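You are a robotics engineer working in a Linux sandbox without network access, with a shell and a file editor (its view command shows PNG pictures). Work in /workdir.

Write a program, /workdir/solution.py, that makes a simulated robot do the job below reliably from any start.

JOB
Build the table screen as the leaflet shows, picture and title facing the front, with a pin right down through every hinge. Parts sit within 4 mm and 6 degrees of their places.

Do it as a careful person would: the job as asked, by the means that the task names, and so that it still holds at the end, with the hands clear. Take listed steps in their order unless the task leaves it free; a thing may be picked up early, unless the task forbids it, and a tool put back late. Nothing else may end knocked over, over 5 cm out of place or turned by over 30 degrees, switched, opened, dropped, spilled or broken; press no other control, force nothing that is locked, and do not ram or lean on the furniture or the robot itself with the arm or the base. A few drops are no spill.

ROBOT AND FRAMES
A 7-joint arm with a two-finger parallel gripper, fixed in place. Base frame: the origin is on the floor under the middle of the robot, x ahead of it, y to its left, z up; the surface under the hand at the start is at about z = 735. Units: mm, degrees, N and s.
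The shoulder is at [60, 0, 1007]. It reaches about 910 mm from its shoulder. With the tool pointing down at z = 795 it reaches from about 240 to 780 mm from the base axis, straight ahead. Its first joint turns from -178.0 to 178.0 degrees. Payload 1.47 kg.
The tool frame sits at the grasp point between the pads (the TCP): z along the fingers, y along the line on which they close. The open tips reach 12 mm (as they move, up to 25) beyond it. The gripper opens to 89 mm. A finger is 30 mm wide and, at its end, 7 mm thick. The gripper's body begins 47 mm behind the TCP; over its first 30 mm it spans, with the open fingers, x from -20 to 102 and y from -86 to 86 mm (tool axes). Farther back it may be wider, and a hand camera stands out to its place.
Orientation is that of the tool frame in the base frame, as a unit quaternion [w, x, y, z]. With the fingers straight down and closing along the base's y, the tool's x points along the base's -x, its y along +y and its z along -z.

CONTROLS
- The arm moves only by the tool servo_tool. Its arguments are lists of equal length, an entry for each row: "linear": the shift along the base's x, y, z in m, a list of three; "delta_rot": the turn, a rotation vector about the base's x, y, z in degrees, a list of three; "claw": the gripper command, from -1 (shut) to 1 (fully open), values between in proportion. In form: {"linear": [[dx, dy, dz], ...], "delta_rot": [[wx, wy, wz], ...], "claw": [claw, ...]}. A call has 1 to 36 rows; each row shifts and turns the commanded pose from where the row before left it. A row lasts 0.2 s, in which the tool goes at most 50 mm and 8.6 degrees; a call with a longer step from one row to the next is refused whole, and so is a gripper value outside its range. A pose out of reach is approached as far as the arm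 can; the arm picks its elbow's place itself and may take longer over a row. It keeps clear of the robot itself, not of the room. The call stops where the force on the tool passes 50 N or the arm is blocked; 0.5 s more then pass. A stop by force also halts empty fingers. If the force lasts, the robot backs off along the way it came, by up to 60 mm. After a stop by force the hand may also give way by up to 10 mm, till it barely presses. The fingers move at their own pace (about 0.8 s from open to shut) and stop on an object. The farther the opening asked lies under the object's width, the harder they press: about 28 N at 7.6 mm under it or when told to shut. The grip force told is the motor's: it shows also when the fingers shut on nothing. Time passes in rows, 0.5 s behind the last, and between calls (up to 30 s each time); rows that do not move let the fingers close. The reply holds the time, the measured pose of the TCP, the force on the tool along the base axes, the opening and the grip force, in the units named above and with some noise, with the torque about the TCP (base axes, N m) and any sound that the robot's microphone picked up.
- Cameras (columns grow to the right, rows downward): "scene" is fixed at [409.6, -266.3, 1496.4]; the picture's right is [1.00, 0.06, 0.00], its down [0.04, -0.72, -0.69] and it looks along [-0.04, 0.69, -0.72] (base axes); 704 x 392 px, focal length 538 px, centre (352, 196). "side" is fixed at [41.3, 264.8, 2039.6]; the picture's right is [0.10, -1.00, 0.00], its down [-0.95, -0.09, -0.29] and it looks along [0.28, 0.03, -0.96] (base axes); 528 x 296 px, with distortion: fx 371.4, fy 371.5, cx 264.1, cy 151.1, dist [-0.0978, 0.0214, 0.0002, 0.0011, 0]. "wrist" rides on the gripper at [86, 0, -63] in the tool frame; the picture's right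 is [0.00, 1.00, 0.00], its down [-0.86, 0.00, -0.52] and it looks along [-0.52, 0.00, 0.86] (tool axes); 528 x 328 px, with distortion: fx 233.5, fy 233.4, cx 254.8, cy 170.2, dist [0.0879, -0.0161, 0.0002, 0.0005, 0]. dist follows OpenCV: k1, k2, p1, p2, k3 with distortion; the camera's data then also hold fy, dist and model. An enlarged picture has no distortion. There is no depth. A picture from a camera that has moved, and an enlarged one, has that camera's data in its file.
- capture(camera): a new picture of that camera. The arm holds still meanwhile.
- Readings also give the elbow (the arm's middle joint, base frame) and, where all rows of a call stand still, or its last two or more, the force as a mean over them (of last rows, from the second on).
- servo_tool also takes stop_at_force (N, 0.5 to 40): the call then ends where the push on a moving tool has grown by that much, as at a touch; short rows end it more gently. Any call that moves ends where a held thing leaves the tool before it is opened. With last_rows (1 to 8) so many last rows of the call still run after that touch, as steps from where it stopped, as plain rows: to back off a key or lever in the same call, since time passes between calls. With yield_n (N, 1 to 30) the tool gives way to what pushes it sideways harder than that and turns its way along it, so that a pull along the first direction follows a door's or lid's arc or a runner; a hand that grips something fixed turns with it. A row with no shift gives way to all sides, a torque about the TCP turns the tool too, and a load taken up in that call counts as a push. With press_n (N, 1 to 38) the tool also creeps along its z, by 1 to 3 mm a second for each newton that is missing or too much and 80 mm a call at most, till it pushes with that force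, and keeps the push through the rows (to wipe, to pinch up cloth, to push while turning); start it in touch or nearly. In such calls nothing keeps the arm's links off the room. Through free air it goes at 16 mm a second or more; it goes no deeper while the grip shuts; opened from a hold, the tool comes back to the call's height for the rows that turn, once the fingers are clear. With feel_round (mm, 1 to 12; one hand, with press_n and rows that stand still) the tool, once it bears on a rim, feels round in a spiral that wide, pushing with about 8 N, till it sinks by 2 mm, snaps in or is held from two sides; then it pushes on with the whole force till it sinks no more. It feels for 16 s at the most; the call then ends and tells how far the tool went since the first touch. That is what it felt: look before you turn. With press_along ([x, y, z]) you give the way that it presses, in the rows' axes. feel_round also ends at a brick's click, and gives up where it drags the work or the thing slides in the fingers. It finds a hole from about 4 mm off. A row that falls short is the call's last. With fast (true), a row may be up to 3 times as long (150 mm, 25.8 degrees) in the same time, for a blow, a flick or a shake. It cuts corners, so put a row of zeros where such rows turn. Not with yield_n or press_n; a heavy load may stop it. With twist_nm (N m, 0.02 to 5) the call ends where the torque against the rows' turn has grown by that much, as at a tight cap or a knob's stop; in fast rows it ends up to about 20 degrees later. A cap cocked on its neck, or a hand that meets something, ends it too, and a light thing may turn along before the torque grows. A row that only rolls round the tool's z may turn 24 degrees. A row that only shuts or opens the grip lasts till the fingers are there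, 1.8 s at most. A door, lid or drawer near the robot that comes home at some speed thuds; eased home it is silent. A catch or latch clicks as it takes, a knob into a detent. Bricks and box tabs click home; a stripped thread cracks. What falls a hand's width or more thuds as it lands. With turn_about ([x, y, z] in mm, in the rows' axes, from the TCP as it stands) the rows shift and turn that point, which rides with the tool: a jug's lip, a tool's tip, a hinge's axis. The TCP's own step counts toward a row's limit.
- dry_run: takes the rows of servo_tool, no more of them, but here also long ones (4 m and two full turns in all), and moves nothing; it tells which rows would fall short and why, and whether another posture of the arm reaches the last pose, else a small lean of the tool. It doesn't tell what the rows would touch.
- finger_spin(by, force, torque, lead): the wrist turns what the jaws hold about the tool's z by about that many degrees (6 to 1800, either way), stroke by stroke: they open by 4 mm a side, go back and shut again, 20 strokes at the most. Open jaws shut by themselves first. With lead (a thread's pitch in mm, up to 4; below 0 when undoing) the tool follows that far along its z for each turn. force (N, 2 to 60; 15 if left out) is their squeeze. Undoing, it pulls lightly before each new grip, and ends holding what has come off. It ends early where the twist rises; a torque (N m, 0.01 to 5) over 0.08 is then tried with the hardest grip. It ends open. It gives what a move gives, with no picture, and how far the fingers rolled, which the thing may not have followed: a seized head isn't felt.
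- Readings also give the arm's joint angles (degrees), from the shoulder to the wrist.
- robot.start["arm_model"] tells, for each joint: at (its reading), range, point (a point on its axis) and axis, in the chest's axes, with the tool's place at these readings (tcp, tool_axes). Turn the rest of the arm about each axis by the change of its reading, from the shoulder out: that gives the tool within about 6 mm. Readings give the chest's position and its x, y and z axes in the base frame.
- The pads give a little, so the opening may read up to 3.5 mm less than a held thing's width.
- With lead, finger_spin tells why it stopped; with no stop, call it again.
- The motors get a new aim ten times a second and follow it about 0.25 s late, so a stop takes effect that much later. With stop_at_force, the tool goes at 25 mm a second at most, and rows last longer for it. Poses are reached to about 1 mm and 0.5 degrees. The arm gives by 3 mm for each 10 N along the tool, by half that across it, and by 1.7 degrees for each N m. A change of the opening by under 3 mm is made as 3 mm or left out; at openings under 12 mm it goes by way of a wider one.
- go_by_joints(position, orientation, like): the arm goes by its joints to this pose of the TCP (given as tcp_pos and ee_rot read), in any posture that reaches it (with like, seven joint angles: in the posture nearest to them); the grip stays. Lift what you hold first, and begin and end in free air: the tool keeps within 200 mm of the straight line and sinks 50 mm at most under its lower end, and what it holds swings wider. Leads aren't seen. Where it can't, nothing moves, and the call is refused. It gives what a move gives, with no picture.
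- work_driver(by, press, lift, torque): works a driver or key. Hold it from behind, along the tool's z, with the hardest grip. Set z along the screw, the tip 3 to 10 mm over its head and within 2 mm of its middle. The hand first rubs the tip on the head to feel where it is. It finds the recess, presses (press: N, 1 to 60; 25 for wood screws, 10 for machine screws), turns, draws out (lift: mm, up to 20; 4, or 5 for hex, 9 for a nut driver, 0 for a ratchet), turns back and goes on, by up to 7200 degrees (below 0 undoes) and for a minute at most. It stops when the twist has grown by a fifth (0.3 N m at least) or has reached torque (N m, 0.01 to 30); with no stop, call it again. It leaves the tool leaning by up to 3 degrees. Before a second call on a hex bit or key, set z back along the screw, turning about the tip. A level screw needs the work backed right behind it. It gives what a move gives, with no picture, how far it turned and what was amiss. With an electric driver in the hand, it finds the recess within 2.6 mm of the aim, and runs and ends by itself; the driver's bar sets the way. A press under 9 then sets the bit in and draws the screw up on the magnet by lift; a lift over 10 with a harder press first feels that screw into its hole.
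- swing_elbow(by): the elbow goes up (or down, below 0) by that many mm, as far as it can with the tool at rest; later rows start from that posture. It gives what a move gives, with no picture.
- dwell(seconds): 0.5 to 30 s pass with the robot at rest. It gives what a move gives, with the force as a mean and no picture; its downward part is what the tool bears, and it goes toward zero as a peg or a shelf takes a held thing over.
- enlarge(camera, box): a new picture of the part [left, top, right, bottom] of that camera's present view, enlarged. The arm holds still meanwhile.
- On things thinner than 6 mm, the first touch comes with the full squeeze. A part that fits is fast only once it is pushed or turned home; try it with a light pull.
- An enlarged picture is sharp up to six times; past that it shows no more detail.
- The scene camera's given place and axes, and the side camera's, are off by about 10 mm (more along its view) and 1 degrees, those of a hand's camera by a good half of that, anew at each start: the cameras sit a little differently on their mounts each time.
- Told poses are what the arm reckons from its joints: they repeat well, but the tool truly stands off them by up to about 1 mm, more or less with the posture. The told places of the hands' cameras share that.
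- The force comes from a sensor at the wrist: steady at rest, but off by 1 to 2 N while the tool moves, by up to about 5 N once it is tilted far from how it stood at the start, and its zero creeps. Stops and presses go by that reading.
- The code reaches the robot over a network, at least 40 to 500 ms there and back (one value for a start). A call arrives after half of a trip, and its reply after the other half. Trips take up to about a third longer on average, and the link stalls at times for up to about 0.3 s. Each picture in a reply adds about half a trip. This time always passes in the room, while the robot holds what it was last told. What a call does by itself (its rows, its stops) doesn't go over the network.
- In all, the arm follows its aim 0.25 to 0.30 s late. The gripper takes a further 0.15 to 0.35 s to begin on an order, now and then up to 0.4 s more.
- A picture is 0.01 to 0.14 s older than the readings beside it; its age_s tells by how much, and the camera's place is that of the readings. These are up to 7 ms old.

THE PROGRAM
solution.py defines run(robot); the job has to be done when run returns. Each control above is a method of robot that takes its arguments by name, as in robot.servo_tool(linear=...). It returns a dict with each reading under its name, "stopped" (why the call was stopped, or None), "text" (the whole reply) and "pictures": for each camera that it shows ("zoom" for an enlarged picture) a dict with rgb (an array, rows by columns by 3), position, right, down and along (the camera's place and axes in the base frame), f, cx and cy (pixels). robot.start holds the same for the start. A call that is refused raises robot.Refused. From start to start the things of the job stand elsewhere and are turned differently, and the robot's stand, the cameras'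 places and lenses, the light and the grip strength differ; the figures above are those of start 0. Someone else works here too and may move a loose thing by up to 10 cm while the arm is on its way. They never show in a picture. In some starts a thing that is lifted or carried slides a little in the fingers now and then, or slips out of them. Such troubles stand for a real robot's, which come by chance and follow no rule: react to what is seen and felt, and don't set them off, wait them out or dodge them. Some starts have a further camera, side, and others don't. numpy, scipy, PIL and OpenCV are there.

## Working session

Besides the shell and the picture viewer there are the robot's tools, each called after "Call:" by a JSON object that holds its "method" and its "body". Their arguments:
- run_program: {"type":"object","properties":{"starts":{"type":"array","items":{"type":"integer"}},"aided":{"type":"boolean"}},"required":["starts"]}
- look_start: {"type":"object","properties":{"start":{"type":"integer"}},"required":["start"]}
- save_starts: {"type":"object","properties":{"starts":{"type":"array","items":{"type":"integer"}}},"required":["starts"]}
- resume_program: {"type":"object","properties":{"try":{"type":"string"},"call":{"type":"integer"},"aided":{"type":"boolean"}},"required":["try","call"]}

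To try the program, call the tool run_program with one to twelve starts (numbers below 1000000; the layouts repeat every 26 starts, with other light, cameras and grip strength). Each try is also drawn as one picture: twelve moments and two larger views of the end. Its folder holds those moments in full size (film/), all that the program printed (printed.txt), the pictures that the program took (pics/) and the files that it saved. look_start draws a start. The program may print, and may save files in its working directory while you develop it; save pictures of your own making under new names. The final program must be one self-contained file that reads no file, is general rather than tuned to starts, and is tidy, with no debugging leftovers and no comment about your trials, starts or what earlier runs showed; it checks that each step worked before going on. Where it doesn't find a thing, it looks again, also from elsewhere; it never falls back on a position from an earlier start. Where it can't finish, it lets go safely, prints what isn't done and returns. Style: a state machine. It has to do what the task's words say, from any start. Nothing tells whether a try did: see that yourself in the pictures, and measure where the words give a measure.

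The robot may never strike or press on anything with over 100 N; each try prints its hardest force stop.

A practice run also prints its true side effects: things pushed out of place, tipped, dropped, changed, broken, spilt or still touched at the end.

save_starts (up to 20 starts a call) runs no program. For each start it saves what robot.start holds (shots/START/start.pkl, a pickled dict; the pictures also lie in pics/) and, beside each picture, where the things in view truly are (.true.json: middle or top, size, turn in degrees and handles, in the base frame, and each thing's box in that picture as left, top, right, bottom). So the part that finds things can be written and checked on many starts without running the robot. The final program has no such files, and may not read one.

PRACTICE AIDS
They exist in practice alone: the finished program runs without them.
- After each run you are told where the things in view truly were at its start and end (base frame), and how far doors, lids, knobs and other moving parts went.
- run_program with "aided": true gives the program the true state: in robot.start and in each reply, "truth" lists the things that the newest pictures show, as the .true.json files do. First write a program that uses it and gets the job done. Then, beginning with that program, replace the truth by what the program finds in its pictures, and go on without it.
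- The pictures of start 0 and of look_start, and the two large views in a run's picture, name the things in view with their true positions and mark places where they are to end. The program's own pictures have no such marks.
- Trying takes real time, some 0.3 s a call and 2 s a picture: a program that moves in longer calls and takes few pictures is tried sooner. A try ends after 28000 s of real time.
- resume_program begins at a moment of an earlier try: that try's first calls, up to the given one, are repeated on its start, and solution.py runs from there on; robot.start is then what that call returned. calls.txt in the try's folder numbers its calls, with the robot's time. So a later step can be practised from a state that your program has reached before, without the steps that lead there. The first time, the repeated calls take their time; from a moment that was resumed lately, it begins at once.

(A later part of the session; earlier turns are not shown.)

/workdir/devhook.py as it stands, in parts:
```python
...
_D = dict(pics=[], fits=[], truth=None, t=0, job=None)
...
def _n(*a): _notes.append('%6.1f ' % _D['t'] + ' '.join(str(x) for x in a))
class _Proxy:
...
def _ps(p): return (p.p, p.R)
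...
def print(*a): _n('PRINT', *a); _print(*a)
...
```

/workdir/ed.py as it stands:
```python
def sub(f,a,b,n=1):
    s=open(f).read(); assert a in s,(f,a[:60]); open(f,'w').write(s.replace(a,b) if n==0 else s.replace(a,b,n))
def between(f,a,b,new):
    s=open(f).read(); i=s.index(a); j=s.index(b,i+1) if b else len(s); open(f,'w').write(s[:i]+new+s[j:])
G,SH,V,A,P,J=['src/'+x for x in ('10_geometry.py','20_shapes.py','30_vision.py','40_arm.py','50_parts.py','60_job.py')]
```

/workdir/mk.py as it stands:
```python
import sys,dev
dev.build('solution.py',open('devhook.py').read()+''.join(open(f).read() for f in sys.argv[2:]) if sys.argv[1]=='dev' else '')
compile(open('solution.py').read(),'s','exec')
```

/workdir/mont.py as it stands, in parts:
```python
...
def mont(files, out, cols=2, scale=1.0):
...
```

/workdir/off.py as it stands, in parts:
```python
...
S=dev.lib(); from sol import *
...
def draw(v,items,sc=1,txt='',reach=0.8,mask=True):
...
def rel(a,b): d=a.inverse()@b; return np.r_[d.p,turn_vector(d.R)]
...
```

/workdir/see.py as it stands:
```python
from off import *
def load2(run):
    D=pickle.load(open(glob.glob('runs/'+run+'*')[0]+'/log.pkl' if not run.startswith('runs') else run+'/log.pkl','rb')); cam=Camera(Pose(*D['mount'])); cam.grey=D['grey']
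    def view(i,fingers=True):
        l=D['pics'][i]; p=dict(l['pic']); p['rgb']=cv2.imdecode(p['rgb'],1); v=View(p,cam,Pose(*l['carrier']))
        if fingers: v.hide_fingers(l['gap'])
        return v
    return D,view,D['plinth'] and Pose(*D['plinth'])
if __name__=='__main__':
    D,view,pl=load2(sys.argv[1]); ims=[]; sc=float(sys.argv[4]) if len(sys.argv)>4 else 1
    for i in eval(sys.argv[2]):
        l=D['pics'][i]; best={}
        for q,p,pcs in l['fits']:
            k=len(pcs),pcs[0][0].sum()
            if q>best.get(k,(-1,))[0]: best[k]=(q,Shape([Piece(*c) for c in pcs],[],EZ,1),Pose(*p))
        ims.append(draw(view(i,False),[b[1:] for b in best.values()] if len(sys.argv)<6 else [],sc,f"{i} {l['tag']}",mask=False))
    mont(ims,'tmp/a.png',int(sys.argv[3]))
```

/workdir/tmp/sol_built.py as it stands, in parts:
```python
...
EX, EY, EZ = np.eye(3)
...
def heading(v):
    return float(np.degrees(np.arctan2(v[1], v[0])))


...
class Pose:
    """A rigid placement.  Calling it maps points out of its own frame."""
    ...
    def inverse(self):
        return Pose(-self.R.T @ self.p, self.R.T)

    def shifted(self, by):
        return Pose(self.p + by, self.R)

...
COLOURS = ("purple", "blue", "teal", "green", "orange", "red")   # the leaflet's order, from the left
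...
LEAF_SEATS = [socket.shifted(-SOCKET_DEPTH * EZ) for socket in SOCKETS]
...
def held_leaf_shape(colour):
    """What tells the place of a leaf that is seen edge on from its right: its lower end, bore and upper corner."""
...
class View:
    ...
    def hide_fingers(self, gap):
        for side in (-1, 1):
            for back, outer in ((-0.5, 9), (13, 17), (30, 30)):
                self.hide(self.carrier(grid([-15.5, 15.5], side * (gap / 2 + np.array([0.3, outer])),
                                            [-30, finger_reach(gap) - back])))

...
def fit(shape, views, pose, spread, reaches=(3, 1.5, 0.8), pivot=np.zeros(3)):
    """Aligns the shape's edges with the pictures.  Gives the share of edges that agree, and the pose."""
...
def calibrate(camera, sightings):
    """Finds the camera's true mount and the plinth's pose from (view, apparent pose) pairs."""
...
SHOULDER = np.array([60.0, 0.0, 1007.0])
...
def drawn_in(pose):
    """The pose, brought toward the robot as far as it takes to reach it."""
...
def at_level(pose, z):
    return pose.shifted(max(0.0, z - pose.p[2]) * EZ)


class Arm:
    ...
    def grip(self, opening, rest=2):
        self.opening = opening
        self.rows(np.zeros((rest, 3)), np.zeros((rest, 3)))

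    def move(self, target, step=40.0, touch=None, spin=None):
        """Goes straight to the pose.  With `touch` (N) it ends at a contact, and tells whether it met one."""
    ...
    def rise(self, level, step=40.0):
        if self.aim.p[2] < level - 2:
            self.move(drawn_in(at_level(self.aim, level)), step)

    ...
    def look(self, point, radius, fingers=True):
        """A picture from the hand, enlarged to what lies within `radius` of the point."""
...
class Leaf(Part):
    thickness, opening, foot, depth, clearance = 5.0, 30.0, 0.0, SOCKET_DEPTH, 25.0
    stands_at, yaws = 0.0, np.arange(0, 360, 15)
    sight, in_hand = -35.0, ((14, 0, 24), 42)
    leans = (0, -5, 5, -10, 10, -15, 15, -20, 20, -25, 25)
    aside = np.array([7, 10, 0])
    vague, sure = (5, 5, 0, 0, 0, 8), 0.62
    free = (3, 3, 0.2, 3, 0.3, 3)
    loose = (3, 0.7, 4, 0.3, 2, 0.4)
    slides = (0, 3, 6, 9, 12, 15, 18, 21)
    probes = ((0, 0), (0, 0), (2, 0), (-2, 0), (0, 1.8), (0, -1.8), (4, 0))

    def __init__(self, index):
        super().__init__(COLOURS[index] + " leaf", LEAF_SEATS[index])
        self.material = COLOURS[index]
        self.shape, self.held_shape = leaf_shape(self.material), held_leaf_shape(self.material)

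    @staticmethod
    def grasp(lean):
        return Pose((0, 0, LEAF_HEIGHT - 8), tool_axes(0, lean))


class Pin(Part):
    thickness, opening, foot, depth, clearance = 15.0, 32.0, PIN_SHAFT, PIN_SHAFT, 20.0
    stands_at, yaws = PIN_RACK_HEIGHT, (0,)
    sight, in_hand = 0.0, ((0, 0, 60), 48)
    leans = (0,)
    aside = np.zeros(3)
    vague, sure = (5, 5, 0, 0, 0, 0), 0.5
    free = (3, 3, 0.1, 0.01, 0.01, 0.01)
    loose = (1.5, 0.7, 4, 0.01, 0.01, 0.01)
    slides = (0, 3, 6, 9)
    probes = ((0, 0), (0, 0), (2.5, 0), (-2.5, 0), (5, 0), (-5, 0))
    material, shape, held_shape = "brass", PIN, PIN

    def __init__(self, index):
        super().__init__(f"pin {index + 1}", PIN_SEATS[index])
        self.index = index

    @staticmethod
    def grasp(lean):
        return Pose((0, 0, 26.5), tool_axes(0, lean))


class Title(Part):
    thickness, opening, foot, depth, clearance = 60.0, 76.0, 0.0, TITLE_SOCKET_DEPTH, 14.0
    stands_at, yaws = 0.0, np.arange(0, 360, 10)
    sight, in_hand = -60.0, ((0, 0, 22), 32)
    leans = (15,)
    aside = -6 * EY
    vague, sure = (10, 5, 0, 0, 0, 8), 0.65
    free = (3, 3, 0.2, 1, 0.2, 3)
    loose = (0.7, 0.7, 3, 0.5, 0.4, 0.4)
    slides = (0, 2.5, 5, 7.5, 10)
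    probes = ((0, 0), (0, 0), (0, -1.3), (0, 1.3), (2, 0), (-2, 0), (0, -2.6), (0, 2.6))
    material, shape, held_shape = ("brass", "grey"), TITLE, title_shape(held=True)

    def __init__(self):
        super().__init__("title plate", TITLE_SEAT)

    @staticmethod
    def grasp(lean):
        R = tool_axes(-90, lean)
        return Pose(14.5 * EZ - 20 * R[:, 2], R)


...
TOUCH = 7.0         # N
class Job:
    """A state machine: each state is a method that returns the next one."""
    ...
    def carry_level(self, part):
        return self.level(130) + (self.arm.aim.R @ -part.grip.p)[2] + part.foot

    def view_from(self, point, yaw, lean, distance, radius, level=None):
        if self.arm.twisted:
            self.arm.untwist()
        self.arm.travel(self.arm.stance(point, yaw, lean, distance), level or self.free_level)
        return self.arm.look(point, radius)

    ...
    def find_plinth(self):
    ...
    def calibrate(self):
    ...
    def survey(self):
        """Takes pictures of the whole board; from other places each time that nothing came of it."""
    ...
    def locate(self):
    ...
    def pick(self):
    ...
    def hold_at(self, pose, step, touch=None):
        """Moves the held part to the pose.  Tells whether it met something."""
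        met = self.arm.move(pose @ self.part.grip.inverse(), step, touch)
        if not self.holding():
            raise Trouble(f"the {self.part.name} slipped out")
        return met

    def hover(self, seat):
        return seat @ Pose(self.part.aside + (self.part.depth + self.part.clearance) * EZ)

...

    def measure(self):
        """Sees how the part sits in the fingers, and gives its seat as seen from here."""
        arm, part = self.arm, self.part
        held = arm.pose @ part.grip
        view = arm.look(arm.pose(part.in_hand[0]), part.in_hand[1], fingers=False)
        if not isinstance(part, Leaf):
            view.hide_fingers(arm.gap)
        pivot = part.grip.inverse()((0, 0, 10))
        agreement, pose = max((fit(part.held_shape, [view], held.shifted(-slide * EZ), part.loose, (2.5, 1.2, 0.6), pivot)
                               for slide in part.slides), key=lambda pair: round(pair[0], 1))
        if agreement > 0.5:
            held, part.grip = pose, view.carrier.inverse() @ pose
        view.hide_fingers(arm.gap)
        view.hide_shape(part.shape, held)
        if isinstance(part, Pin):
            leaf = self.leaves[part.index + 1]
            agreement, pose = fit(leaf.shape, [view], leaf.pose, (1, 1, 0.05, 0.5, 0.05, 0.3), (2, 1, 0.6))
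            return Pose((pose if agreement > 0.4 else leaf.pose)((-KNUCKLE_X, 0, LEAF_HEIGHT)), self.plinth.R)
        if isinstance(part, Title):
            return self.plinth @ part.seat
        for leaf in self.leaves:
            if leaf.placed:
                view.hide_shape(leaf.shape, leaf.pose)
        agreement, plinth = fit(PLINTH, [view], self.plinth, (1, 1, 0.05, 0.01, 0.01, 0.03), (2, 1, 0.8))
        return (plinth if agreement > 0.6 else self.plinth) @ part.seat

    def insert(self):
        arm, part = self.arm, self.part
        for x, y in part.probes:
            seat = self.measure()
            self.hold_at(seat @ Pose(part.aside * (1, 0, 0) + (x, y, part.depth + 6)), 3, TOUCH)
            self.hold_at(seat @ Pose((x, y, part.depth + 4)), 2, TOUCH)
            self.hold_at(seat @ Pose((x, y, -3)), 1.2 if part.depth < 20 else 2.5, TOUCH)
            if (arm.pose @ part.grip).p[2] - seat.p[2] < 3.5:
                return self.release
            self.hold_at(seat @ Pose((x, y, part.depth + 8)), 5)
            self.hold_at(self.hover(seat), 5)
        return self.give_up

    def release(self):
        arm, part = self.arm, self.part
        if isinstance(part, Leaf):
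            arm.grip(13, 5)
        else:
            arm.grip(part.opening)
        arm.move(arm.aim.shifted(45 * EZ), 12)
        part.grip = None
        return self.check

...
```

Call:
{"method": "run_program", "body": {"starts": [33], "aided": true}}

```text
start 33: the program ran to its end; ended at 242 s after 145 calls; force stops 0; side effects: sc green is still touched; picture: runs/016_start33/film.png
truly, at the start (base frame, mm): purple screen leaf middle [563.0, 130.0, 803.0], turned -45.0 degrees; blue screen leaf middle [210.0, 603.0, 803.0], turned -45.0 degrees; teal screen leaf middle [680.0, 133.0, 803.0], turned -45.0 degrees; green screen leaf middle [334.0, 607.0, 803.0], turned -45.0 degrees; orange screen leaf middle [206.0, 486.0, 803.0], turned -45.0 degrees; red screen leaf middle [677.0, 263.0, 803.0], turned -45.0 degrees; hinge pin middle [268.0, 392.0, 797.0], turned -45.0 degrees; hinge pin middle [295.0, 366.0, 797.0], turned -45.0 degrees; hinge pin middle [322.0, 339.0, 797.0], turned -45.0 degrees; hinge pin middle [349.0, 312.0, 797.0], turned -45.0 degrees; hinge pin middle [375.0, 285.0, 797.0], turned -45.0 degrees; title plate middle [461.0, 211.0, 759.0], turned -45.0 degrees; screen board middle [450.0, 377.0, 782.0], turned -45.0 degrees; slate plinth middle [489.0, 416.0, 762.0], turned -45.0 degrees; screen leaflet middle [639.0, 591.0, 868.0], turned -41.0 degrees
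truly, at the end (base frame, mm): purple screen leaf middle [409.0, 510.0, 821.0], turned -71.0 degrees; blue screen leaf middle [444.0, 478.0, 821.0], turned -20.0 degrees; teal screen leaf middle [480.0, 443.0, 821.0], turned -70.0 degrees; green screen leaf middle [525.0, 414.0, 853.0], turned -20.0 degrees; orange screen leaf middle [206.0, 486.0, 803.0], turned -45.0 degrees; red screen leaf middle [677.0, 263.0, 803.0], turned -45.0 degrees; hinge pin middle [268.0, 392.0, 797.0], turned -45.0 degrees; hinge pin middle [295.0, 366.0, 797.0], turned -45.0 degrees; hinge pin middle [322.0, 339.0, 797.0], turned -45.0 degrees; hinge pin middle [349.0, 312.0, 797.0], turned -45.0 degrees; hinge pin middle [375.0, 285.0, 797.0], turned -45.0 degrees; title plate middle [461.0, 211.0, 759.0], turned -45.0 degrees; slate plinth middle [489.0, 416.0, 762.0], turned -45.0 degrees; screen board middle [450.0, 377.0, 782.0], turned -45.0 degrees; screen leaflet middle [639.0, 591.0, 868.0], turned -41.0 degrees; yellow duster middle [891.0, 335.0, 751.0], its own corners [[929.0, 336.0, 736.0], [923.0, 408.0, 744.0], [906.0, 375.0, 762.0], [895.0, 215.0, 736.0]], 30% lying open
206 [-10.8 -18.3 182.4] [('teal', array([-25.3,  12.9,  44.4]), 0), ('green', array([-244.5,   25.9,   26.4]), 0)] None
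209 [-217.8    2.8  164.3] [('teal', array([-25.3,  12.9,  44.4]), 0), ('green', array([-244.5,   25.9,   26.4]), 0)] None
212 [-244.6   24.4  155.3] [('teal', array([-25.3,  12.9,  44.4]), 0), ('green', array([-244.5,   25.9,   26.4]), 0)] None
214 [-244.7   24.9  118.9] [('teal', array([-25.3,  12.9,  44.4]), 0), ('green', array([-244.5,   25.9,   26.4]), 0)] None
218 [-244.1   25.1   74.3] [('teal', array([-25.3,  12.9,  44.4]), 0), ('green', array([-244.5,   25.9,   26.4]), 0)] None
220 [-244.1   25.1   74.6] [('teal', array([-25.3,  12.9,  44.4]), 0), ('green', array([-244.5,   25.9,   26.4]), 0)] None
222 [-245.    25.1   94.5] [('teal', array([-25.3,  12.9,  44.4]), 0), ('green', array([-245.2,   25.2,   45.4]), 0)] None
224 [-243.2   21.9  196.6] [('teal', array([-25.3,  12.9,  44.4]), 0), ('green', array([-243.8,   22.4,  145.4]), 0)] None
226 [-243.2   21.   233.9] [('teal', array([-25.3,  12.9,  44.4]), 0), ('green', array([-243.1,   21.7,  182.4]), 0)] None
229 [-137.2   22.3  234. ] [('teal', array([-25.3,  12.9,  44.4]), 0), ('green', array([-137. ,   23. ,  181.4]), 0)] None
231 [ 13.1  23.6 233.5] [('teal', array([-25.3,  12.9,  44.4]), 0), ('green', array([ 12.9,  24.2, 182.4]), 0)] None
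233 [ 27.   24.2 234.1] [('teal', array([-25.3,  12.9,  44.4]), 0), ('green', array([ 27. ,  24.2, 181.4]), 0)] None
235 [ 28.2  24.  205.1] [('teal', array([-25.3,  12.9,  44.4]), 0), ('green', array([ 28.4,  24.2, 153.4]), 0)] None
238 [ 28.2  23.8 176.2] [('teal', array([-25.3,  12.9,  44.4]), 0), ('green', array([ 27. ,  24.2, 124.4]), 0)] None
240 [ 27.7  23.8 147.5] [('teal', array([-25.3,  12.9,  44.4]), 0), ('green', array([27. , 24.2, 95.4]), 0)] None
242 [ 27.4  23.9 127.9] [('teal', array([-25.3,  12.9,  44.4]), 0), ('green', array([27. , 24.2, 76.4]), 0)] None
Not done: green leaf, orange leaf, red leaf, pin 1, pin 2, pin 3, pin 4, pin 5, title plate
```

```bash
cd /workdir && awk '$2>205 && $2<233' runs/015_start33/calls.txt; cat > solution.py <<'E'
import numpy as np
def run(robot):
    for k in range(3):
        r = robot.capture(camera='wrist'); T = r['truth'] + robot.capture(camera='scene')['truth']
        print(robot.start['tcp_pos'], {t['name'].split()[0]: (t['centre'], t['tilt']) for t in T if t['name'][:4] in ('teal', 'gree')})
        robot.dwell(seconds=3)
E
```

```text
97 205.4 s servo_tool
98 208.1 s servo_tool
99 208.2 s enlarge
100 210.8 s servo_tool
101 212.3 s servo_tool
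102 216.2 s servo_tool
103 217.9 s servo_tool
104 219.6 s servo_tool
105 222.3 s servo_tool
106 226.0 s servo_tool
107 231.0 s servo_tool
108 231.2 s enlarge
109 232.9 s servo_tool
```

Call:
{"method": "resume_program", "body": {"try": "runs/015_start33", "call": 106, "aided": true}}

```text
start 33: the program ran to its end; ended at 238 s after 9 calls; force stops 0; side effects: sc green is still touched; picture: runs/017_start33/film.png
truly, at the start (base frame, mm): purple screen leaf middle [563.0, 130.0, 803.0], turned -45.0 degrees; blue screen leaf middle [210.0, 603.0, 803.0], turned -45.0 degrees; teal screen leaf middle [680.0, 133.0, 803.0], turned -45.0 degrees; green screen leaf middle [334.0, 607.0, 803.0], turned -45.0 degrees; orange screen leaf middle [206.0, 486.0, 803.0], turned -45.0 degrees; red screen leaf middle [677.0, 263.0, 803.0], turned -45.0 degrees; hinge pin middle [268.0, 392.0, 797.0], turned -45.0 degrees; hinge pin middle [295.0, 366.0, 797.0], turned -45.0 degrees; hinge pin middle [322.0, 339.0, 797.0], turned -45.0 degrees; hinge pin middle [349.0, 312.0, 797.0], turned -45.0 degrees; hinge pin middle [375.0, 285.0, 797.0], turned -45.0 degrees; title plate middle [461.0, 211.0, 759.0], turned -45.0 degrees; screen board middle [450.0, 377.0, 782.0], turned -45.0 degrees; slate plinth middle [489.0, 416.0, 762.0], turned -45.0 degrees; screen leaflet middle [639.0, 591.0, 868.0], turned -41.0 degrees
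truly, at the end (base frame, mm): purple screen leaf middle [410.0, 510.0, 821.0], turned -70.0 degrees; blue screen leaf middle [444.0, 478.0, 821.0], turned -20.0 degrees; teal screen leaf middle [483.0, 444.0, 821.0], turned -70.0 degrees; green screen leaf middle [526.0, 413.0, 963.0], turned -20.0 degrees; orange screen leaf middle [206.0, 487.0, 803.0], turned -45.0 degrees; red screen leaf middle [677.0, 263.0, 803.0], turned -45.0 degrees; hinge pin middle [268.0, 392.0, 797.0], turned -45.0 degrees; hinge pin middle [295.0, 366.0, 797.0], turned -45.0 degrees; hinge pin middle [322.0, 339.0, 797.0], turned -45.0 degrees; hinge pin middle [349.0, 312.0, 797.0], turned -45.0 degrees; hinge pin middle [375.0, 285.0, 797.0], turned -45.0 degrees; title plate middle [461.0, 211.0, 759.0], turned -45.0 degrees; slate plinth middle [489.0, 416.0, 762.0], turned -45.0 degrees; screen leaflet middle [639.0, 591.0, 868.0], turned -41.0 degrees; screen board middle [450.0, 377.0, 782.0], turned -45.0 degrees
[525.3, 413.0, 1010.9] {'teal': ([483.0, 444.0, 821.0], 4), 'green': ([526.0, 413.0, 963.0], 0)}
[525.3, 413.0, 1010.9] {'teal': ([483.0, 444.0, 821.0], 4), 'green': ([526.0, 413.0, 963.0], 0)}
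[525.3, 413.0, 1010.9] {'teal': ([483.0, 444.0, 821.0], 4), 'green': ([526.0, 413.0, 963.0], 0)}
```

Call:
{"method": "resume_program", "body": {"try": "runs/015_start33", "call": 102, "aided": true}}

```text
start 33: the program ran to its end; ended at 229 s after 9 calls; force stops 0; side effects: none; picture: runs/018_start33/film.png
truly, at the start (base frame, mm): purple screen leaf middle [563.0, 130.0, 803.0], turned -45.0 degrees; blue screen leaf middle [210.0, 603.0, 803.0], turned -45.0 degrees; teal screen leaf middle [680.0, 133.0, 803.0], turned -45.0 degrees; green screen leaf middle [334.0, 607.0, 803.0], turned -45.0 degrees; orange screen leaf middle [206.0, 486.0, 803.0], turned -45.0 degrees; red screen leaf middle [677.0, 263.0, 803.0], turned -45.0 degrees; hinge pin middle [268.0, 392.0, 797.0], turned -45.0 degrees; hinge pin middle [295.0, 366.0, 797.0], turned -45.0 degrees; hinge pin middle [322.0, 339.0, 797.0], turned -45.0 degrees; hinge pin middle [349.0, 312.0, 797.0], turned -45.0 degrees; hinge pin middle [375.0, 285.0, 797.0], turned -45.0 degrees; title plate middle [461.0, 211.0, 759.0], turned -45.0 degrees; screen board middle [450.0, 377.0, 782.0], turned -45.0 degrees; slate plinth middle [489.0, 416.0, 762.0], turned -45.0 degrees; screen leaflet middle [639.0, 591.0, 868.0], turned -41.0 degrees
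truly, at the end (base frame, mm): purple screen leaf middle [410.0, 510.0, 821.0], turned -70.0 degrees; blue screen leaf middle [444.0, 478.0, 821.0], turned -20.0 degrees; teal screen leaf middle [480.0, 443.0, 821.0], turned -70.0 degrees; green screen leaf middle [334.0, 607.0, 803.0], turned -45.0 degrees; orange screen leaf middle [206.0, 487.0, 803.0], turned -45.0 degrees; red screen leaf middle [677.0, 263.0, 803.0], turned -45.0 degrees; hinge pin middle [268.0, 392.0, 797.0], turned -45.0 degrees; hinge pin middle [295.0, 366.0, 797.0], turned -45.0 degrees; hinge pin middle [322.0, 339.0, 797.0], turned -45.0 degrees; hinge pin middle [349.0, 312.0, 797.0], turned -45.0 degrees; hinge pin middle [375.0, 285.0, 797.0], turned -45.0 degrees; title plate middle [461.0, 211.0, 759.0], turned -45.0 degrees; slate plinth middle [489.0, 416.0, 762.0], turned -45.0 degrees; screen board middle [450.0, 377.0, 782.0], turned -45.0 degrees; screen leaflet middle [639.0, 591.0, 868.0], turned -41.0 degrees
[333.0, 606.0, 851.3] {'teal': ([480.0, 443.0, 821.0], 0), 'green': ([334.0, 607.0, 803.0], 0)}
[333.0, 606.0, 851.3] {'teal': ([480.0, 443.0, 821.0], 0), 'green': ([334.0, 607.0, 803.0], 0)}
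[333.0, 606.0, 851.3] {'teal': ([480.0, 443.0, 821.0], 0), 'green': ([334.0, 607.0, 803.0], 0)}
```

Call:
{"method": "resume_program", "body": {"try": "runs/015_start33", "call": 105, "aided": true}}

```text
start 33: the program ran to its end; ended at 235 s after 9 calls; force stops 0; side effects: sc green is still touched; picture: runs/019_start33/film.png
truly, at the start (base frame, mm): purple screen leaf middle [563.0, 130.0, 803.0], turned -45.0 degrees; blue screen leaf middle [210.0, 603.0, 803.0], turned -45.0 degrees; teal screen leaf middle [680.0, 133.0, 803.0], turned -45.0 degrees; green screen leaf middle [334.0, 607.0, 803.0], turned -45.0 degrees; orange screen leaf middle [206.0, 486.0, 803.0], turned -45.0 degrees; red screen leaf middle [677.0, 263.0, 803.0], turned -45.0 degrees; hinge pin middle [268.0, 392.0, 797.0], turned -45.0 degrees; hinge pin middle [295.0, 366.0, 797.0], turned -45.0 degrees; hinge pin middle [322.0, 339.0, 797.0], turned -45.0 degrees; hinge pin middle [349.0, 312.0, 797.0], turned -45.0 degrees; hinge pin middle [375.0, 285.0, 797.0], turned -45.0 degrees; title plate middle [461.0, 211.0, 759.0], turned -45.0 degrees; screen board middle [450.0, 377.0, 782.0], turned -45.0 degrees; slate plinth middle [489.0, 416.0, 762.0], turned -45.0 degrees; screen leaflet middle [639.0, 591.0, 868.0], turned -41.0 degrees
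truly, at the end (base frame, mm): purple screen leaf middle [410.0, 510.0, 821.0], turned -70.0 degrees; blue screen leaf middle [444.0, 478.0, 821.0], turned -20.0 degrees; teal screen leaf middle [483.0, 444.0, 821.0], turned -70.0 degrees; green screen leaf middle [331.0, 603.0, 962.0], turned -45.0 degrees; orange screen leaf middle [206.0, 487.0, 803.0], turned -45.0 degrees; red screen leaf middle [677.0, 263.0, 803.0], turned -45.0 degrees; hinge pin middle [268.0, 392.0, 797.0], turned -45.0 degrees; hinge pin middle [295.0, 366.0, 797.0], turned -45.0 degrees; hinge pin middle [322.0, 339.0, 797.0], turned -45.0 degrees; hinge pin middle [349.0, 312.0, 797.0], turned -45.0 degrees; hinge pin middle [375.0, 285.0, 797.0], turned -45.0 degrees; title plate middle [461.0, 211.0, 759.0], turned -45.0 degrees; slate plinth middle [489.0, 416.0, 762.0], turned -45.0 degrees; screen leaflet middle [639.0, 591.0, 868.0], turned -41.0 degrees; screen board middle [450.0, 377.0, 782.0], turned -45.0 degrees
[331.0, 602.8, 1010.5] {'teal': ([483.0, 444.0, 821.0], 4), 'green': ([331.0, 603.0, 962.0], 0)}
[331.0, 602.8, 1010.5] {'teal': ([483.0, 444.0, 821.0], 4), 'green': ([331.0, 603.0, 962.0], 0)}
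[331.0, 602.8, 1010.5] {'teal': ([483.0, 444.0, 821.0], 4), 'green': ([331.0, 603.0, 962.0], 0)}
```

```bash
cd /workdir && python3 mk.py dev && cat > t_held.py <<'E'
from see import *
import os
def data():
    out=[]
    for r in sorted(glob.glob('runs/012_*')+glob.glob('runs/014_*')+glob.glob('runs/015_*')):
        D,view,pl=load2(r); prev=''
        for i,l in enumerate(D['pics']):
            if l['tag'].startswith('measure') and 'leaf' in l['tag'] and prev!=l['tag']:
                col=l['tag'].split()[1]; k=COLOURS.index(col); c=Pose(*l['carrier']); seat=pl@LEAF_SEATS[k]
                lean=5*round(np.degrees(np.arcsin(-(seat.R.T@c.R[:,2])[0]))/5)
                t=[t for t in l['truth'] if col in t['name']][0]
                out.append((r[5:],i,col,view(i,False),c@Leaf.grasp(lean).inverse(),lean,np.array(t['centre']),t['tilt']))
            prev=l['tag']
    return out
DATA=data()
def evaluate(name,f,verbose=False):
    E=[]
    for r,i,col,v,held,lean,t,tilt in DATA:
        q,p=f(col,v,held); c=np.array({'purple':(4.5,0,56),'red':(-4.5,0,56)}.get(col,(0,0,56)))
        e=p.inverse()(t)-c; e0=held.inverse()(t)-c; E.append(np.r_[e,rel(held,p)[4],q,col=='red'])
        if verbose and (abs(e[0])>1.5 or abs(e[2])>2 or q<0.6 or (lean and e0[2]<-3)): print('   ',r,i,col,'lean',lean,'q%.2f'%q,'err',e,'prior err',e0,'tilt',tilt,'%.1f'%rel(held,p)[4])
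    E=np.array(E); print(name,len(E),'mean',E.mean(0)[:5],'sd',E.std(0)[:5],'max',abs(E).max(0)[:4],'red',E[E[:,5]>0].mean(0)[:5])
np.set_printoptions(precision=2)
def mk(loose,reach=(2.5,1.2,.6),slides=Leaf.slides+(24,)):
    def f(col,v,held):
        pivot=np.array([0,0,94.]); sh=held_leaf_shape(col)
        return max((fit(sh,[v],held.shifted(-s*EZ),loose,reach,pivot) for s in slides),key=lambda p:p[0]-0.003*abs(p[1].p[2]-held.p[2]))
    return f
if __name__=='__main__':
    evaluate('prior',lambda c,v,h:(1,h))
    evaluate('cur',mk(Leaf.loose))
    evaluate('tight',mk((0.15,0.7,4,0.3,0.1,0.4)),True)
E
time python3 t_held.py
```

```text
prior 118 mean [-0.09  0.01 -0.71  0.    1.  ] sd [0.61 0.41 3.76 0.   0.  ] max [ 1.34  0.97 25.99  0.  ] red [ 0.03 -0.04 -1.18  0.    1.  ]
cur 118 mean [-0.39  0.12  0.72  0.06  0.81] sd [0.59 0.49 1.08 0.35 0.03] max [2.24 1.23 3.47 1.42] red [-0.41  0.05  0.54  0.1   0.76]
    014_start9 28 orange lean 0 q0.82 err [-0.22  0.24  2.43] prior err [-0.09  0.2   1.1 ] tilt 0 -0.1
    014_start9 31 red lean 0 q0.74 err [-0.04 -0.09  2.33] prior err [ 0.01 -0.07  1.31] tilt 0 -0.0
    015_start28 19 blue lean 0 q0.75 err [-0.46  0.11  2.04] prior err [-0.23  0.14  0.7 ] tilt 0 -0.1
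    015_start28 26 green lean 0 q0.84 err [0.04 0.17 2.05] prior err [0.03 0.23 0.7 ] tilt 0 0.0
    015_start28 29 orange lean 0 q0.82 err [-0.3  -0.17  2.11] prior err [-0.21 -0.25  0.4 ] tilt 0 -0.0
    015_start30 31 red lean 0 q0.76 err [ 0.14 -0.17  2.09] prior err [ 0.11 -0.16  1.11] tilt 0 0.0
    015_start31 19 blue lean 0 q0.85 err [ 0.33 -0.42  2.28] prior err [ 0.52 -0.53  0.6 ] tilt 0 -0.1
    015_start32 16 purple lean 0 q0.81 err [0.35 0.49 2.02] prior err [0.34 0.43 0.89] tilt 0 0.0
    015_start38 16 purple lean 0 q0.83 err [ 0.07 -0.2   2.3 ] prior err [-0.13 -0.32 -1.59] tilt 1 0.1
    015_start38 22 teal lean 0 q0.82 err [-0.27  0.1   2.48] prior err [-0.   -0.06  1.6 ] tilt 0 -0.1
    015_start41 31 red lean -15 q0.79 err [ 0.41 -1.06  2.48] prior err [ 0.5  -0.97  0.6 ] tilt 0 -0.0
tight 118 mean [-0.15  0.12  1.09 -0.03  0.8 ] sd [0.55 0.49 0.67 0.08 0.04] max [1.25 1.23 2.48 0.25] red [-0.02  0.04  0.93 -0.03  0.75]
real	0m52.422s
user	0m49.463s
sys	0m0.764s
```

```bash
cd /workdir && python3 - <<'E'
from ed import *
sub(P,'''    loose = (3, 0.7, 4, 0.3, 2, 0.4)
    slides = (0, 3, 6, 9, 12, 15, 18, 21)''','''    loose, knocked = (0.15, 0.7, 4, 0.3, 0.1, 0.4), (3, 0.7, 4, 0.3, 3, 0.4)
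    slides = np.arange(0, 28, 3)''')
sub(P,"sight, in_hand = -35.0, ((14, 0, 24), 42)","sight, in_hand = -35.0, ((26, 0, 72), 46)")
sub(P,"sight, in_hand = 0.0, ((0, 0, 60), 48)","sight, in_hand = 0.0, ((0, 0, -33), 48)")
sub(P,"sight, in_hand = -60.0, ((0, 0, 22), 32)","sight, in_hand = -60.0, ((0, 0, 12), 32)")
sub(P,"    aside = np.array([7, 10, 0])\n","")
sub(P,'''        self.material = COLOURS[index]
''','''        self.material = COLOURS[index]
        self.aside = np.array([7, -10 if index % 2 else 10, 0])     # away from its neighbour
''')
between(J,'    def measure(self):','        view.hide_fingers(arm.gap)\n        view.hide_shape','''    def measure(self):
        """Sees how the part sits in the fingers, and gives its seat as seen from here."""
        arm, part = self.arm, self.part
        held = arm.pose @ part.grip
        view = arm.look(held(part.in_hand[0]), part.in_hand[1], fingers=False)
        if not isinstance(part, Leaf):
            view.hide_fingers(arm.gap)
        pivot = part.grip.inverse()((0, 0, 10))
        agreement, pose = max((fit(part.held_shape, [view], held.shifted(-slide * EZ), part.loose, (2.5, 1.2, 0.6), pivot)
                               for slide in part.slides), key=lambda pair: pair[0] + 0.003 * pair[1].p[2])
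        if agreement > 0.5:
            held, part.grip = pose, view.carrier.inverse() @ pose
''')
between(J,'    def insert(self):','    def release(self):','''    def insert(self):
        arm, part = self.arm, self.part
        for x, y in part.probes:
            seat = self.measure()
            way = ((part.aside * (1, 0, 0) + (x, y, part.depth + 6), 3), ((x, y, part.depth + 4), 2),
                   ((x, y, -3), 1.2 if part.depth < 20 else 2.5))
            for place, step in way:
                if self.hold_at(seat @ Pose(place), step, TOUCH):
                    break
            height = (arm.pose @ part.grip).p[2] - seat.p[2]
            if height < min(part.depth - 3.5, 6):
                return self.release
            arm.move(arm.aim.shifted(max(part.depth + 8 - height, 5) * EZ), 5)
            self.hold_at(self.hover(seat), 5, TOUCH)
        return self.give_up

''')
E
cat > x_drop.py <<'E'

def run(robot):
    j = _D['job'] = Job(_Proxy(robot)); arm = j.arm
    rng = np.random.default_rng(int(abs(robot.start['tcp_pos'][0]) * 10))
    try:
        j.find_plinth(); j.calibrate(); j.survey()
        homes = {}
        for part in j.parts[:6] + j.parts[6:9] + j.parts[11:]:
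            j.part = part
            if part is j.parts[11]: j.surveys = 0; j.survey()
            if j.locate() != j.pick: continue
            homes[part.name] = _ps(part.pose)
            try:
                j.pick()
                tgt = j.hover(j.plinth @ part.seat) @ part.grip.inverse(); lv = j.carry_level(part)
                f = rng.choice([0, rng.uniform(0.1, 0.9)], p=[0.3, 0.7])
                if f == 0: arm.move(arm.aim.shifted(np.r_[rng.normal(0, 4, 2), rng.uniform(10, 80)]))
                else:
                    arm.rise(lv); a = arm.aim
                    arm.move(drawn_in(at_level(Pose(a.p + f * (tgt.p - a.p), a.R), lv)))
                at = j.plinth.inverse()((arm.pose @ part.grip).p)
                arm.grip(80, 8)
                T = j.robot.capture(camera='scene')['truth']
                _n('DROP', part.name, at)
                arm.rise(j.free_level + 30)
            except Trouble as e: _n('trouble', e)
        j.surveys = 0; j.part = None
        j.survey(); j.survey()
        T = {tuple(t['centre']): t for p in _D['pics'][-8:] for t in p['truth']}
        for t in T.values():
            if not any(k in t['name'] for k in ('screen leaf', 'pin', 'title')) or 'leaflet' in t['name']: continue
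            c = np.array(t['centre']); _n('LIES', j.plinth.inverse()(c), t)
            if t.get('tilt', 0) > 10 and c[2] > 700:
                for dy in (-50, 50):
                    try: j.view_from(c, heading(c - SHOULDER) + dy, -10, 260, 85)
                    except Trouble as e: _n('trouble', e)
                    _D['pics'][-1]['thing'] = t
    finally:
        open('notes.txt', 'w').write('\n'.join(_notes) + '\n'); c = j.arm.camera
        _pk.dump(dict(pics=_D['pics'], homes=homes, mount=_ps(c.mount), grey=c.grey, plinth=j.plinth and _ps(j.plinth)), open('log.pkl', 'wb'))
E
python3 mk.py dev x_drop.py
```

```text
(no output)
```

Call:
{"method": "run_program", "body": {"starts": [0,2,5,8], "aided": true}}

```text
start 0: the program ran to its end; ended at 431 s after 206 calls; force stops 0; side effects: sc green was dropped, not set down; sc teal was dropped, not set down; sc purple was dropped, not set down; sc title was dropped, not set down; sc orange was dropped, not set down; sc red was dropped, not set down; picture: runs/020_start0/film.png
truly, at the start (base frame, mm): purple screen leaf middle [563.0, 130.0, 803.0], turned -45.0 degrees; blue screen leaf middle [210.0, 603.0, 803.0], turned -45.0 degrees; teal screen leaf middle [680.0, 133.0, 803.0], turned -45.0 degrees; green screen leaf middle [334.0, 607.0, 803.0], turned -45.0 degrees; orange screen leaf middle [206.0, 486.0, 803.0], turned -45.0 degrees; red screen leaf middle [677.0, 263.0, 803.0], turned -45.0 degrees; hinge pin middle [268.0, 392.0, 797.0], turned -45.0 degrees; hinge pin middle [295.0, 366.0, 797.0], turned -45.0 degrees; hinge pin middle [322.0, 339.0, 797.0], turned -45.0 degrees; hinge pin middle [349.0, 312.0, 797.0], turned -45.0 degrees; hinge pin middle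 [375.0, 285.0, 797.0], turned -45.0 degrees; title plate middle [461.0, 211.0, 759.0], turned -45.0 degrees; screen board middle [450.0, 377.0, 782.0], turned -45.0 degrees; slate plinth middle [489.0, 416.0, 762.0], turned -45.0 degrees; screen leaflet middle [665.0, 590.0, 868.0], turned -50.0 degrees
truly, at the end (base frame, mm): purple screen leaf middle [395.0, 482.0, 793.0], turned -144.0 degrees; blue screen leaf middle [360.0, 516.0, 867.0], turned -45.0 degrees; teal screen leaf middle [642.0, 194.0, 803.0], turned -45.0 degrees; green screen leaf middle [492.0, 424.0, 833.0], turned -45.0 degrees; orange screen leaf middle [512.0, 385.0, 821.0], turned -45.0 degrees; red screen leaf middle [555.0, 258.0, 764.0], turned -41.0 degrees; hinge pin middle [268.0, 393.0, 797.0], turned -44.0 degrees; hinge pin middle [295.0, 366.0, 797.0], turned -45.0 degrees; hinge pin middle [377.0, 394.0, 752.0], turned -49.0 degrees; hinge pin middle [375.0, 285.0, 797.0], turned -45.0 degrees; title plate middle [450.0, 288.0, 749.0], turned -45.0 degrees; screen board middle [450.0, 377.0, 782.0], turned -45.0 degrees; slate plinth middle [489.0, 416.0, 762.0], turned -45.0 degrees; screen leaflet middle [665.0, 590.0, 868.0], turned -50.0 degrees

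start 2: the program ran to its end; ended at 490 s after 228 calls; force stops 0; side effects: sc red was dropped, not set down; sc orange was dropped, not set down; sc green was dropped, not set down; sc purple was dropped, not set down; picture: runs/020_start2/film.png
truly, at the start (base frame, mm): purple screen leaf middle [563.0, 130.0, 803.0], turned -45.0 degrees; blue screen leaf middle [210.0, 603.0, 803.0], turned -45.0 degrees; teal screen leaf middle [680.0, 133.0, 803.0], turned -45.0 degrees; green screen leaf middle [334.0, 607.0, 803.0], turned -45.0 degrees; orange screen leaf middle [206.0, 486.0, 803.0], turned -45.0 degrees; red screen leaf middle [677.0, 263.0, 803.0], turned -45.0 degrees; hinge pin middle [268.0, 392.0, 797.0], turned -45.0 degrees; hinge pin middle [295.0, 366.0, 797.0], turned -45.0 degrees; hinge pin middle [322.0, 339.0, 797.0], turned -45.0 degrees; hinge pin middle [349.0, 312.0, 797.0], turned -45.0 degrees; hinge pin middle [375.0, 285.0, 797.0], turned -45.0 degrees; title plate middle [461.0, 211.0, 759.0], turned -45.0 degrees; screen board middle [450.0, 377.0, 782.0], turned -45.0 degrees; slate plinth middle [489.0, 416.0, 762.0], turned -45.0 degrees
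truly, at the end (base frame, mm): purple screen leaf middle [529.0, 223.0, 803.0], turned -45.0 degrees; blue screen leaf middle [165.0, 563.0, 756.0], turned -42.0 degrees; teal screen leaf middle [637.0, 91.0, 756.0], turned -45.0 degrees; green screen leaf middle [441.0, 481.0, 833.0], turned -45.0 degrees; orange screen leaf middle [370.0, 432.0, 803.0], turned -45.0 degrees; red screen leaf middle [687.0, 234.0, 775.0], turned -105.0 degrees; hinge pin middle [353.0, 230.0, 746.0], turned -1.0 degrees; hinge pin middle [429.0, 260.0, 752.0], turned -42.0 degrees; hinge pin middle [435.0, 401.0, 775.0], turned -25.0 degrees; hinge pin middle [349.0, 312.0, 797.0], turned -45.0 degrees; hinge pin middle [375.0, 285.0, 797.0], turned -45.0 degrees; title plate middle [472.0, 225.0, 753.0], turned -49.0 degrees; screen board middle [450.0, 377.0, 782.0], turned -45.0 degrees; slate plinth middle [489.0, 416.0, 762.0], turned -45.0 degrees; screen leaflet middle [645.0, 620.0, 868.0], turned -52.0 degrees

start 5: the program ran to its end; ended at 436 s after 209 calls; force stops 0; side effects: sc pin0 on the floor; sc pin3 on the floor; sc teal was dropped, not set down; sc orange was dropped, not set down; sc red was dropped, not set down; picture: runs/020_start5/film.png
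truly, at the start (base frame, mm): purple screen leaf middle [599.0, 165.0, 803.0], turned -45.0 degrees; blue screen leaf middle [245.0, 639.0, 803.0], turned -45.0 degrees; teal screen leaf middle [716.0, 168.0, 803.0], turned -45.0 degrees; green screen leaf middle [369.0, 642.0, 803.0], turned -45.0 degrees; orange screen leaf middle [242.0, 522.0, 803.0], turned -45.0 degrees; red screen leaf middle [712.0, 299.0, 803.0], turned -45.0 degrees; hinge pin middle [303.0, 428.0, 797.0], turned -45.0 degrees; hinge pin middle [330.0, 401.0, 797.0], turned -45.0 degrees; hinge pin middle [357.0, 374.0, 797.0], turned -45.0 degrees; hinge pin middle [384.0, 347.0, 797.0], turned -45.0 degrees; hinge pin middle [411.0, 320.0, 797.0], turned -45.0 degrees; title plate middle [496.0, 246.0, 759.0], turned -45.0 degrees; screen board middle [486.0, 412.0, 782.0], turned -45.0 degrees; slate plinth middle [525.0, 451.0, 762.0], turned -45.0 degrees
truly, at the end (base frame, mm): purple screen leaf middle [598.0, 165.0, 803.0], turned -45.0 degrees; blue screen leaf middle [289.0, 681.0, 756.0], turned -46.0 degrees; teal screen leaf middle [636.0, 278.0, 803.0], turned -45.0 degrees; green screen leaf middle [369.0, 642.0, 803.0], turned -44.0 degrees; orange screen leaf middle [390.0, 418.0, 751.0], turned -45.0 degrees; red screen leaf middle [701.0, 274.0, 775.0], turned -136.0 degrees; hinge pin middle [329.0, 400.0, 797.0], turned -45.0 degrees; hinge pin middle [418.0, 382.0, 752.0], turned -48.0 degrees; hinge pin middle [411.0, 320.0, 797.0], turned -45.0 degrees; title plate middle [507.0, 259.0, 754.0], turned -39.0 degrees; screen board middle [486.0, 412.0, 782.0], turned -45.0 degrees; slate plinth middle [525.0, 451.0, 762.0], turned -45.0 degrees; screen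 leaflet middle [673.0, 640.0, 868.0], turned -42.0 degrees

start 8: the program ran to its end; ended at 526 s after 217 calls; force stops 0; side effects: sc pin3 on the floor; picture: runs/020_start8/film.png
truly, at the start (base frame, mm): purple screen leaf middle [599.0, 94.0, 803.0], turned -45.0 degrees; blue screen leaf middle [245.0, 568.0, 803.0], turned -45.0 degrees; teal screen leaf middle [716.0, 98.0, 803.0], turned -45.0 degrees; green screen leaf middle [369.0, 571.0, 803.0], turned -45.0 degrees; orange screen leaf middle [242.0, 451.0, 803.0], turned -45.0 degrees; red screen leaf middle [712.0, 228.0, 803.0], turned -45.0 degrees; hinge pin middle [303.0, 357.0, 797.0], turned -45.0 degrees; hinge pin middle [330.0, 330.0, 797.0], turned -45.0 degrees; hinge pin middle [357.0, 303.0, 797.0], turned -45.0 degrees; hinge pin middle [384.0, 276.0, 797.0], turned -45.0 degrees; hinge pin middle [411.0, 250.0, 797.0], turned -45.0 degrees; title plate middle [496.0, 175.0, 759.0], turned -45.0 degrees; screen board middle [486.0, 342.0, 782.0], turned -45.0 degrees; slate plinth middle [525.0, 380.0, 762.0], turned -45.0 degrees; screen leaflet middle [693.0, 558.0, 868.0], turned -50.0 degrees
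truly, at the end (base frame, mm): purple screen leaf middle [605.0, 93.0, 815.0], turned -45.0 degrees; blue screen leaf middle [211.0, 521.0, 757.0], turned -30.0 degrees; teal screen leaf middle [758.0, 140.0, 756.0], turned -45.0 degrees; green screen leaf middle [364.0, 567.0, 815.0], turned -45.0 degrees; orange screen leaf middle [451.0, 403.0, 771.0], turned -43.0 degrees; red screen leaf middle [703.0, 211.0, 775.0], turned -137.0 degrees; hinge pin middle [364.0, 396.0, 752.0], turned -41.0 degrees; hinge pin middle [330.0, 330.0, 797.0], turned -31.0 degrees; hinge pin middle [357.0, 303.0, 797.0], turned -45.0 degrees; hinge pin middle [411.0, 250.0, 797.0], turned -45.0 degrees; title plate middle [497.0, 175.0, 759.0], turned -45.0 degrees; screen board middle [486.0, 342.0, 782.0], turned -45.0 degrees; slate plinth middle [525.0, 380.0, 762.0], turned -45.0 degrees; screen leaflet middle [693.0, 558.0, 868.0], turned -50.0 degrees
```

```bash
cd /workdir && for s in 0 2 5 8; do echo == $s; grep -h "LIES" runs/020_start$s/notes.txt | python3 -c "
import sys,re
for l in sys.stdin:
    t=eval(l[l.index('{'):]); print(' ',t['name'][:6],l[l.index('['):l.index(']')+1],'tilt',t['tilt'],t['size'],end=';')
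print()"; done; grep -h LIES runs/020_start2/notes.txt | head -2; python3 - <<'E'
from see import *
ims=[]
for s in (0,2,5,8):
    D,view,pl=load2(f'020_start{s}'); S=[i for i,l in enumerate(D['pics']) if 'survey' in l['tag']][-8:-4]
    ims+=[draw(view(i,False),[],0.9,f'{s} {i}',mask=False) for i in (S[0],S[1],S[3])]
mont(ims,'tmp/a.png',3)
E
```

```text
== 0
  purple [-113.9  -19.6   15.9] tilt 90 [55.0, 8.0, 112.0];  blue s [-162.7  -20.3   89.9] tilt 0 [64.0, 8.0, 112.0];  teal s [264.4 -48.4  25.9] tilt 0 [64.0, 8.0, 112.0];  green  [-4.4  8.  55.9] tilt 0 [64.0, 8.0, 112.0];  orange [37.4 -5.4 43.9] tilt 0 [64.0, 8.0, 112.0];  red sc [157.6 -64.7 -13.1] tilt 104 [55.0, 8.0, 112.0];  hinge  [-140.8 -172.3   19.9] tilt 0 [15.0, 15.0, 92.0];  hinge  [-102.6 -172.3   19.9] tilt 0 [15.0, 15.0, 92.0];  hinge  [-64.4 -94.5 -25.1] tilt 85 [15.0, 15.0, 92.0];  hinge  [  -9.9 -451.6 -726.1] tilt 85 [15.0, 15.0, 92.0];  hinge  [  11.3 -173.    19.9] tilt 0 [15.0, 15.0, 92.0];  title  [  62.2 -117.8  -28.1] tilt 90 [60.0, 4.0, 25.0];
== 2
  purple [ 164.3 -108.6   25.7] tilt 0 [55.0, 8.0, 112.0];  blue s [-333.5 -125.7  -21.3] tilt 96 [64.0, 8.0, 112.0];  teal s [ 334.1 -125.5  -21.3] tilt 96 [64.0, 8.0, 112.0];  green  [-80.3  11.5  55.7] tilt 0 [64.0, 8.0, 112.0];  orange [-95.9 -73.3  25.7] tilt 0 [64.0, 8.0, 112.0];  red sc [268.3  10.9  -2.3] tilt 90 [55.0, 8.0, 112.0];  hinge  [  35.  -228.1  -31.3] tilt 76 [15.0, 15.0, 92.0];  hinge  [  67.5 -153.2  -25.3] tilt 85 [15.0, 15.0, 92.0];  hinge  [-28.  -49.3  -2.3] tilt 93 [15.0, 15.0, 92.0];  hinge  [ -25.9 -173.    19.7] tilt 0 [15.0, 15.0, 92.0];  hinge  [  11.6 -173.7   19.7] tilt 0 [15.0, 15.0, 92.0];  title  [ 122.6 -147.5  -24.3] tilt 107 [60.0, 4.0, 25.0];
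== 5
  purple [ 253.8 -150.8   26.3] tilt 0 [55.0, 8.0, 112.0];  blue s [-329.6   -4.3  -20.7] tilt 96 [64.0, 8.0, 112.0];  teal s [200.8 -44.   26.3] tilt 0 [64.0, 8.0, 112.0];  green  [-245.4   24.6   26.3] tilt 0 [64.0, 8.0, 112.0];  orange [ -72.2 -118.9  -25.7] tilt 90 [64.0, 8.0, 112.0];  red sc [249.5  -0.8  -1.7] tilt 90 [55.0, 8.0, 112.0];  hinge  [ 110.9 -362.9 -771.7] tilt 85 [15.0, 15.0, 92.0];  hinge  [-102.6 -174.8   20.3] tilt 3 [15.0, 15.0, 92.0];  hinge  [ -26.9 -124.6  -24.7] tilt 85 [15.0, 15.0, 92.0];  hinge  [ 206.4  -52.5 -771.7] tilt 85 [15.0, 15.0, 92.0];  hinge  [  11.9 -173.4   20.3] tilt 0 [15.0, 15.0, 92.0];  title  [ 123.  -148.6  -22.7] tilt 107 [60.0, 4.0, 25.0];
== 8
  purple [ 260.1 -146.4   38.7] tilt 0 [55.0, 8.0, 112.0];  blue s [-321.2 -122.1  -19.3] tilt 97 [64.0, 8.0, 112.0];  teal s [335.1  -5.1 -20.3] tilt 96 [64.0, 8.0, 112.0];  green  [-245.4   18.6   38.7] tilt 0 [64.0, 8.0, 112.0];  orange [-68.  -36.   -5.3] tilt 75 [64.0, 8.0, 112.0];  red sc [246.    6.3  -1.3] tilt 90 [55.0, 8.0, 112.0];  hinge  [-124.6 -102.4  -24.3] tilt 85 [15.0, 15.0, 92.0];  hinge  [-102.  -173.1   20.7] tilt 0 [15.0, 15.0, 92.0];  hinge  [ -63.8 -173.1   20.7] tilt 0 [15.0, 15.0, 92.0];  hinge  [ -84.2  -33.8 -771.3] tilt 85 [15.0, 15.0, 92.0];  hinge  [  11.9 -172.5   20.7] tilt 0 [15.0, 15.0, 92.0];  title  [ 125.7 -164.7  -17.3] tilt 0 [60.0, 4.0, 25.0];
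 422.1 LIES [ 164.3 -108.6   25.7] {'name': 'purple screen leaf', 'centre': [529.0, 223.0, 803.0], 'size': [55.0, 8.0, 112.0], 'yaw': -45.0, 'tilt': 0, 'foot_top_z': [747.0, 859.0]}
 422.1 LIES [-333.5 -125.7  -21.3] {'name': 'blue screen leaf', 'centre': [165.0, 563.0, 756.0], 'size': [64.0, 8.0, 112.0], 'yaw': -42.0, 'tilt': 96, 'foot_top_z': [745.0, 768.0]}
```

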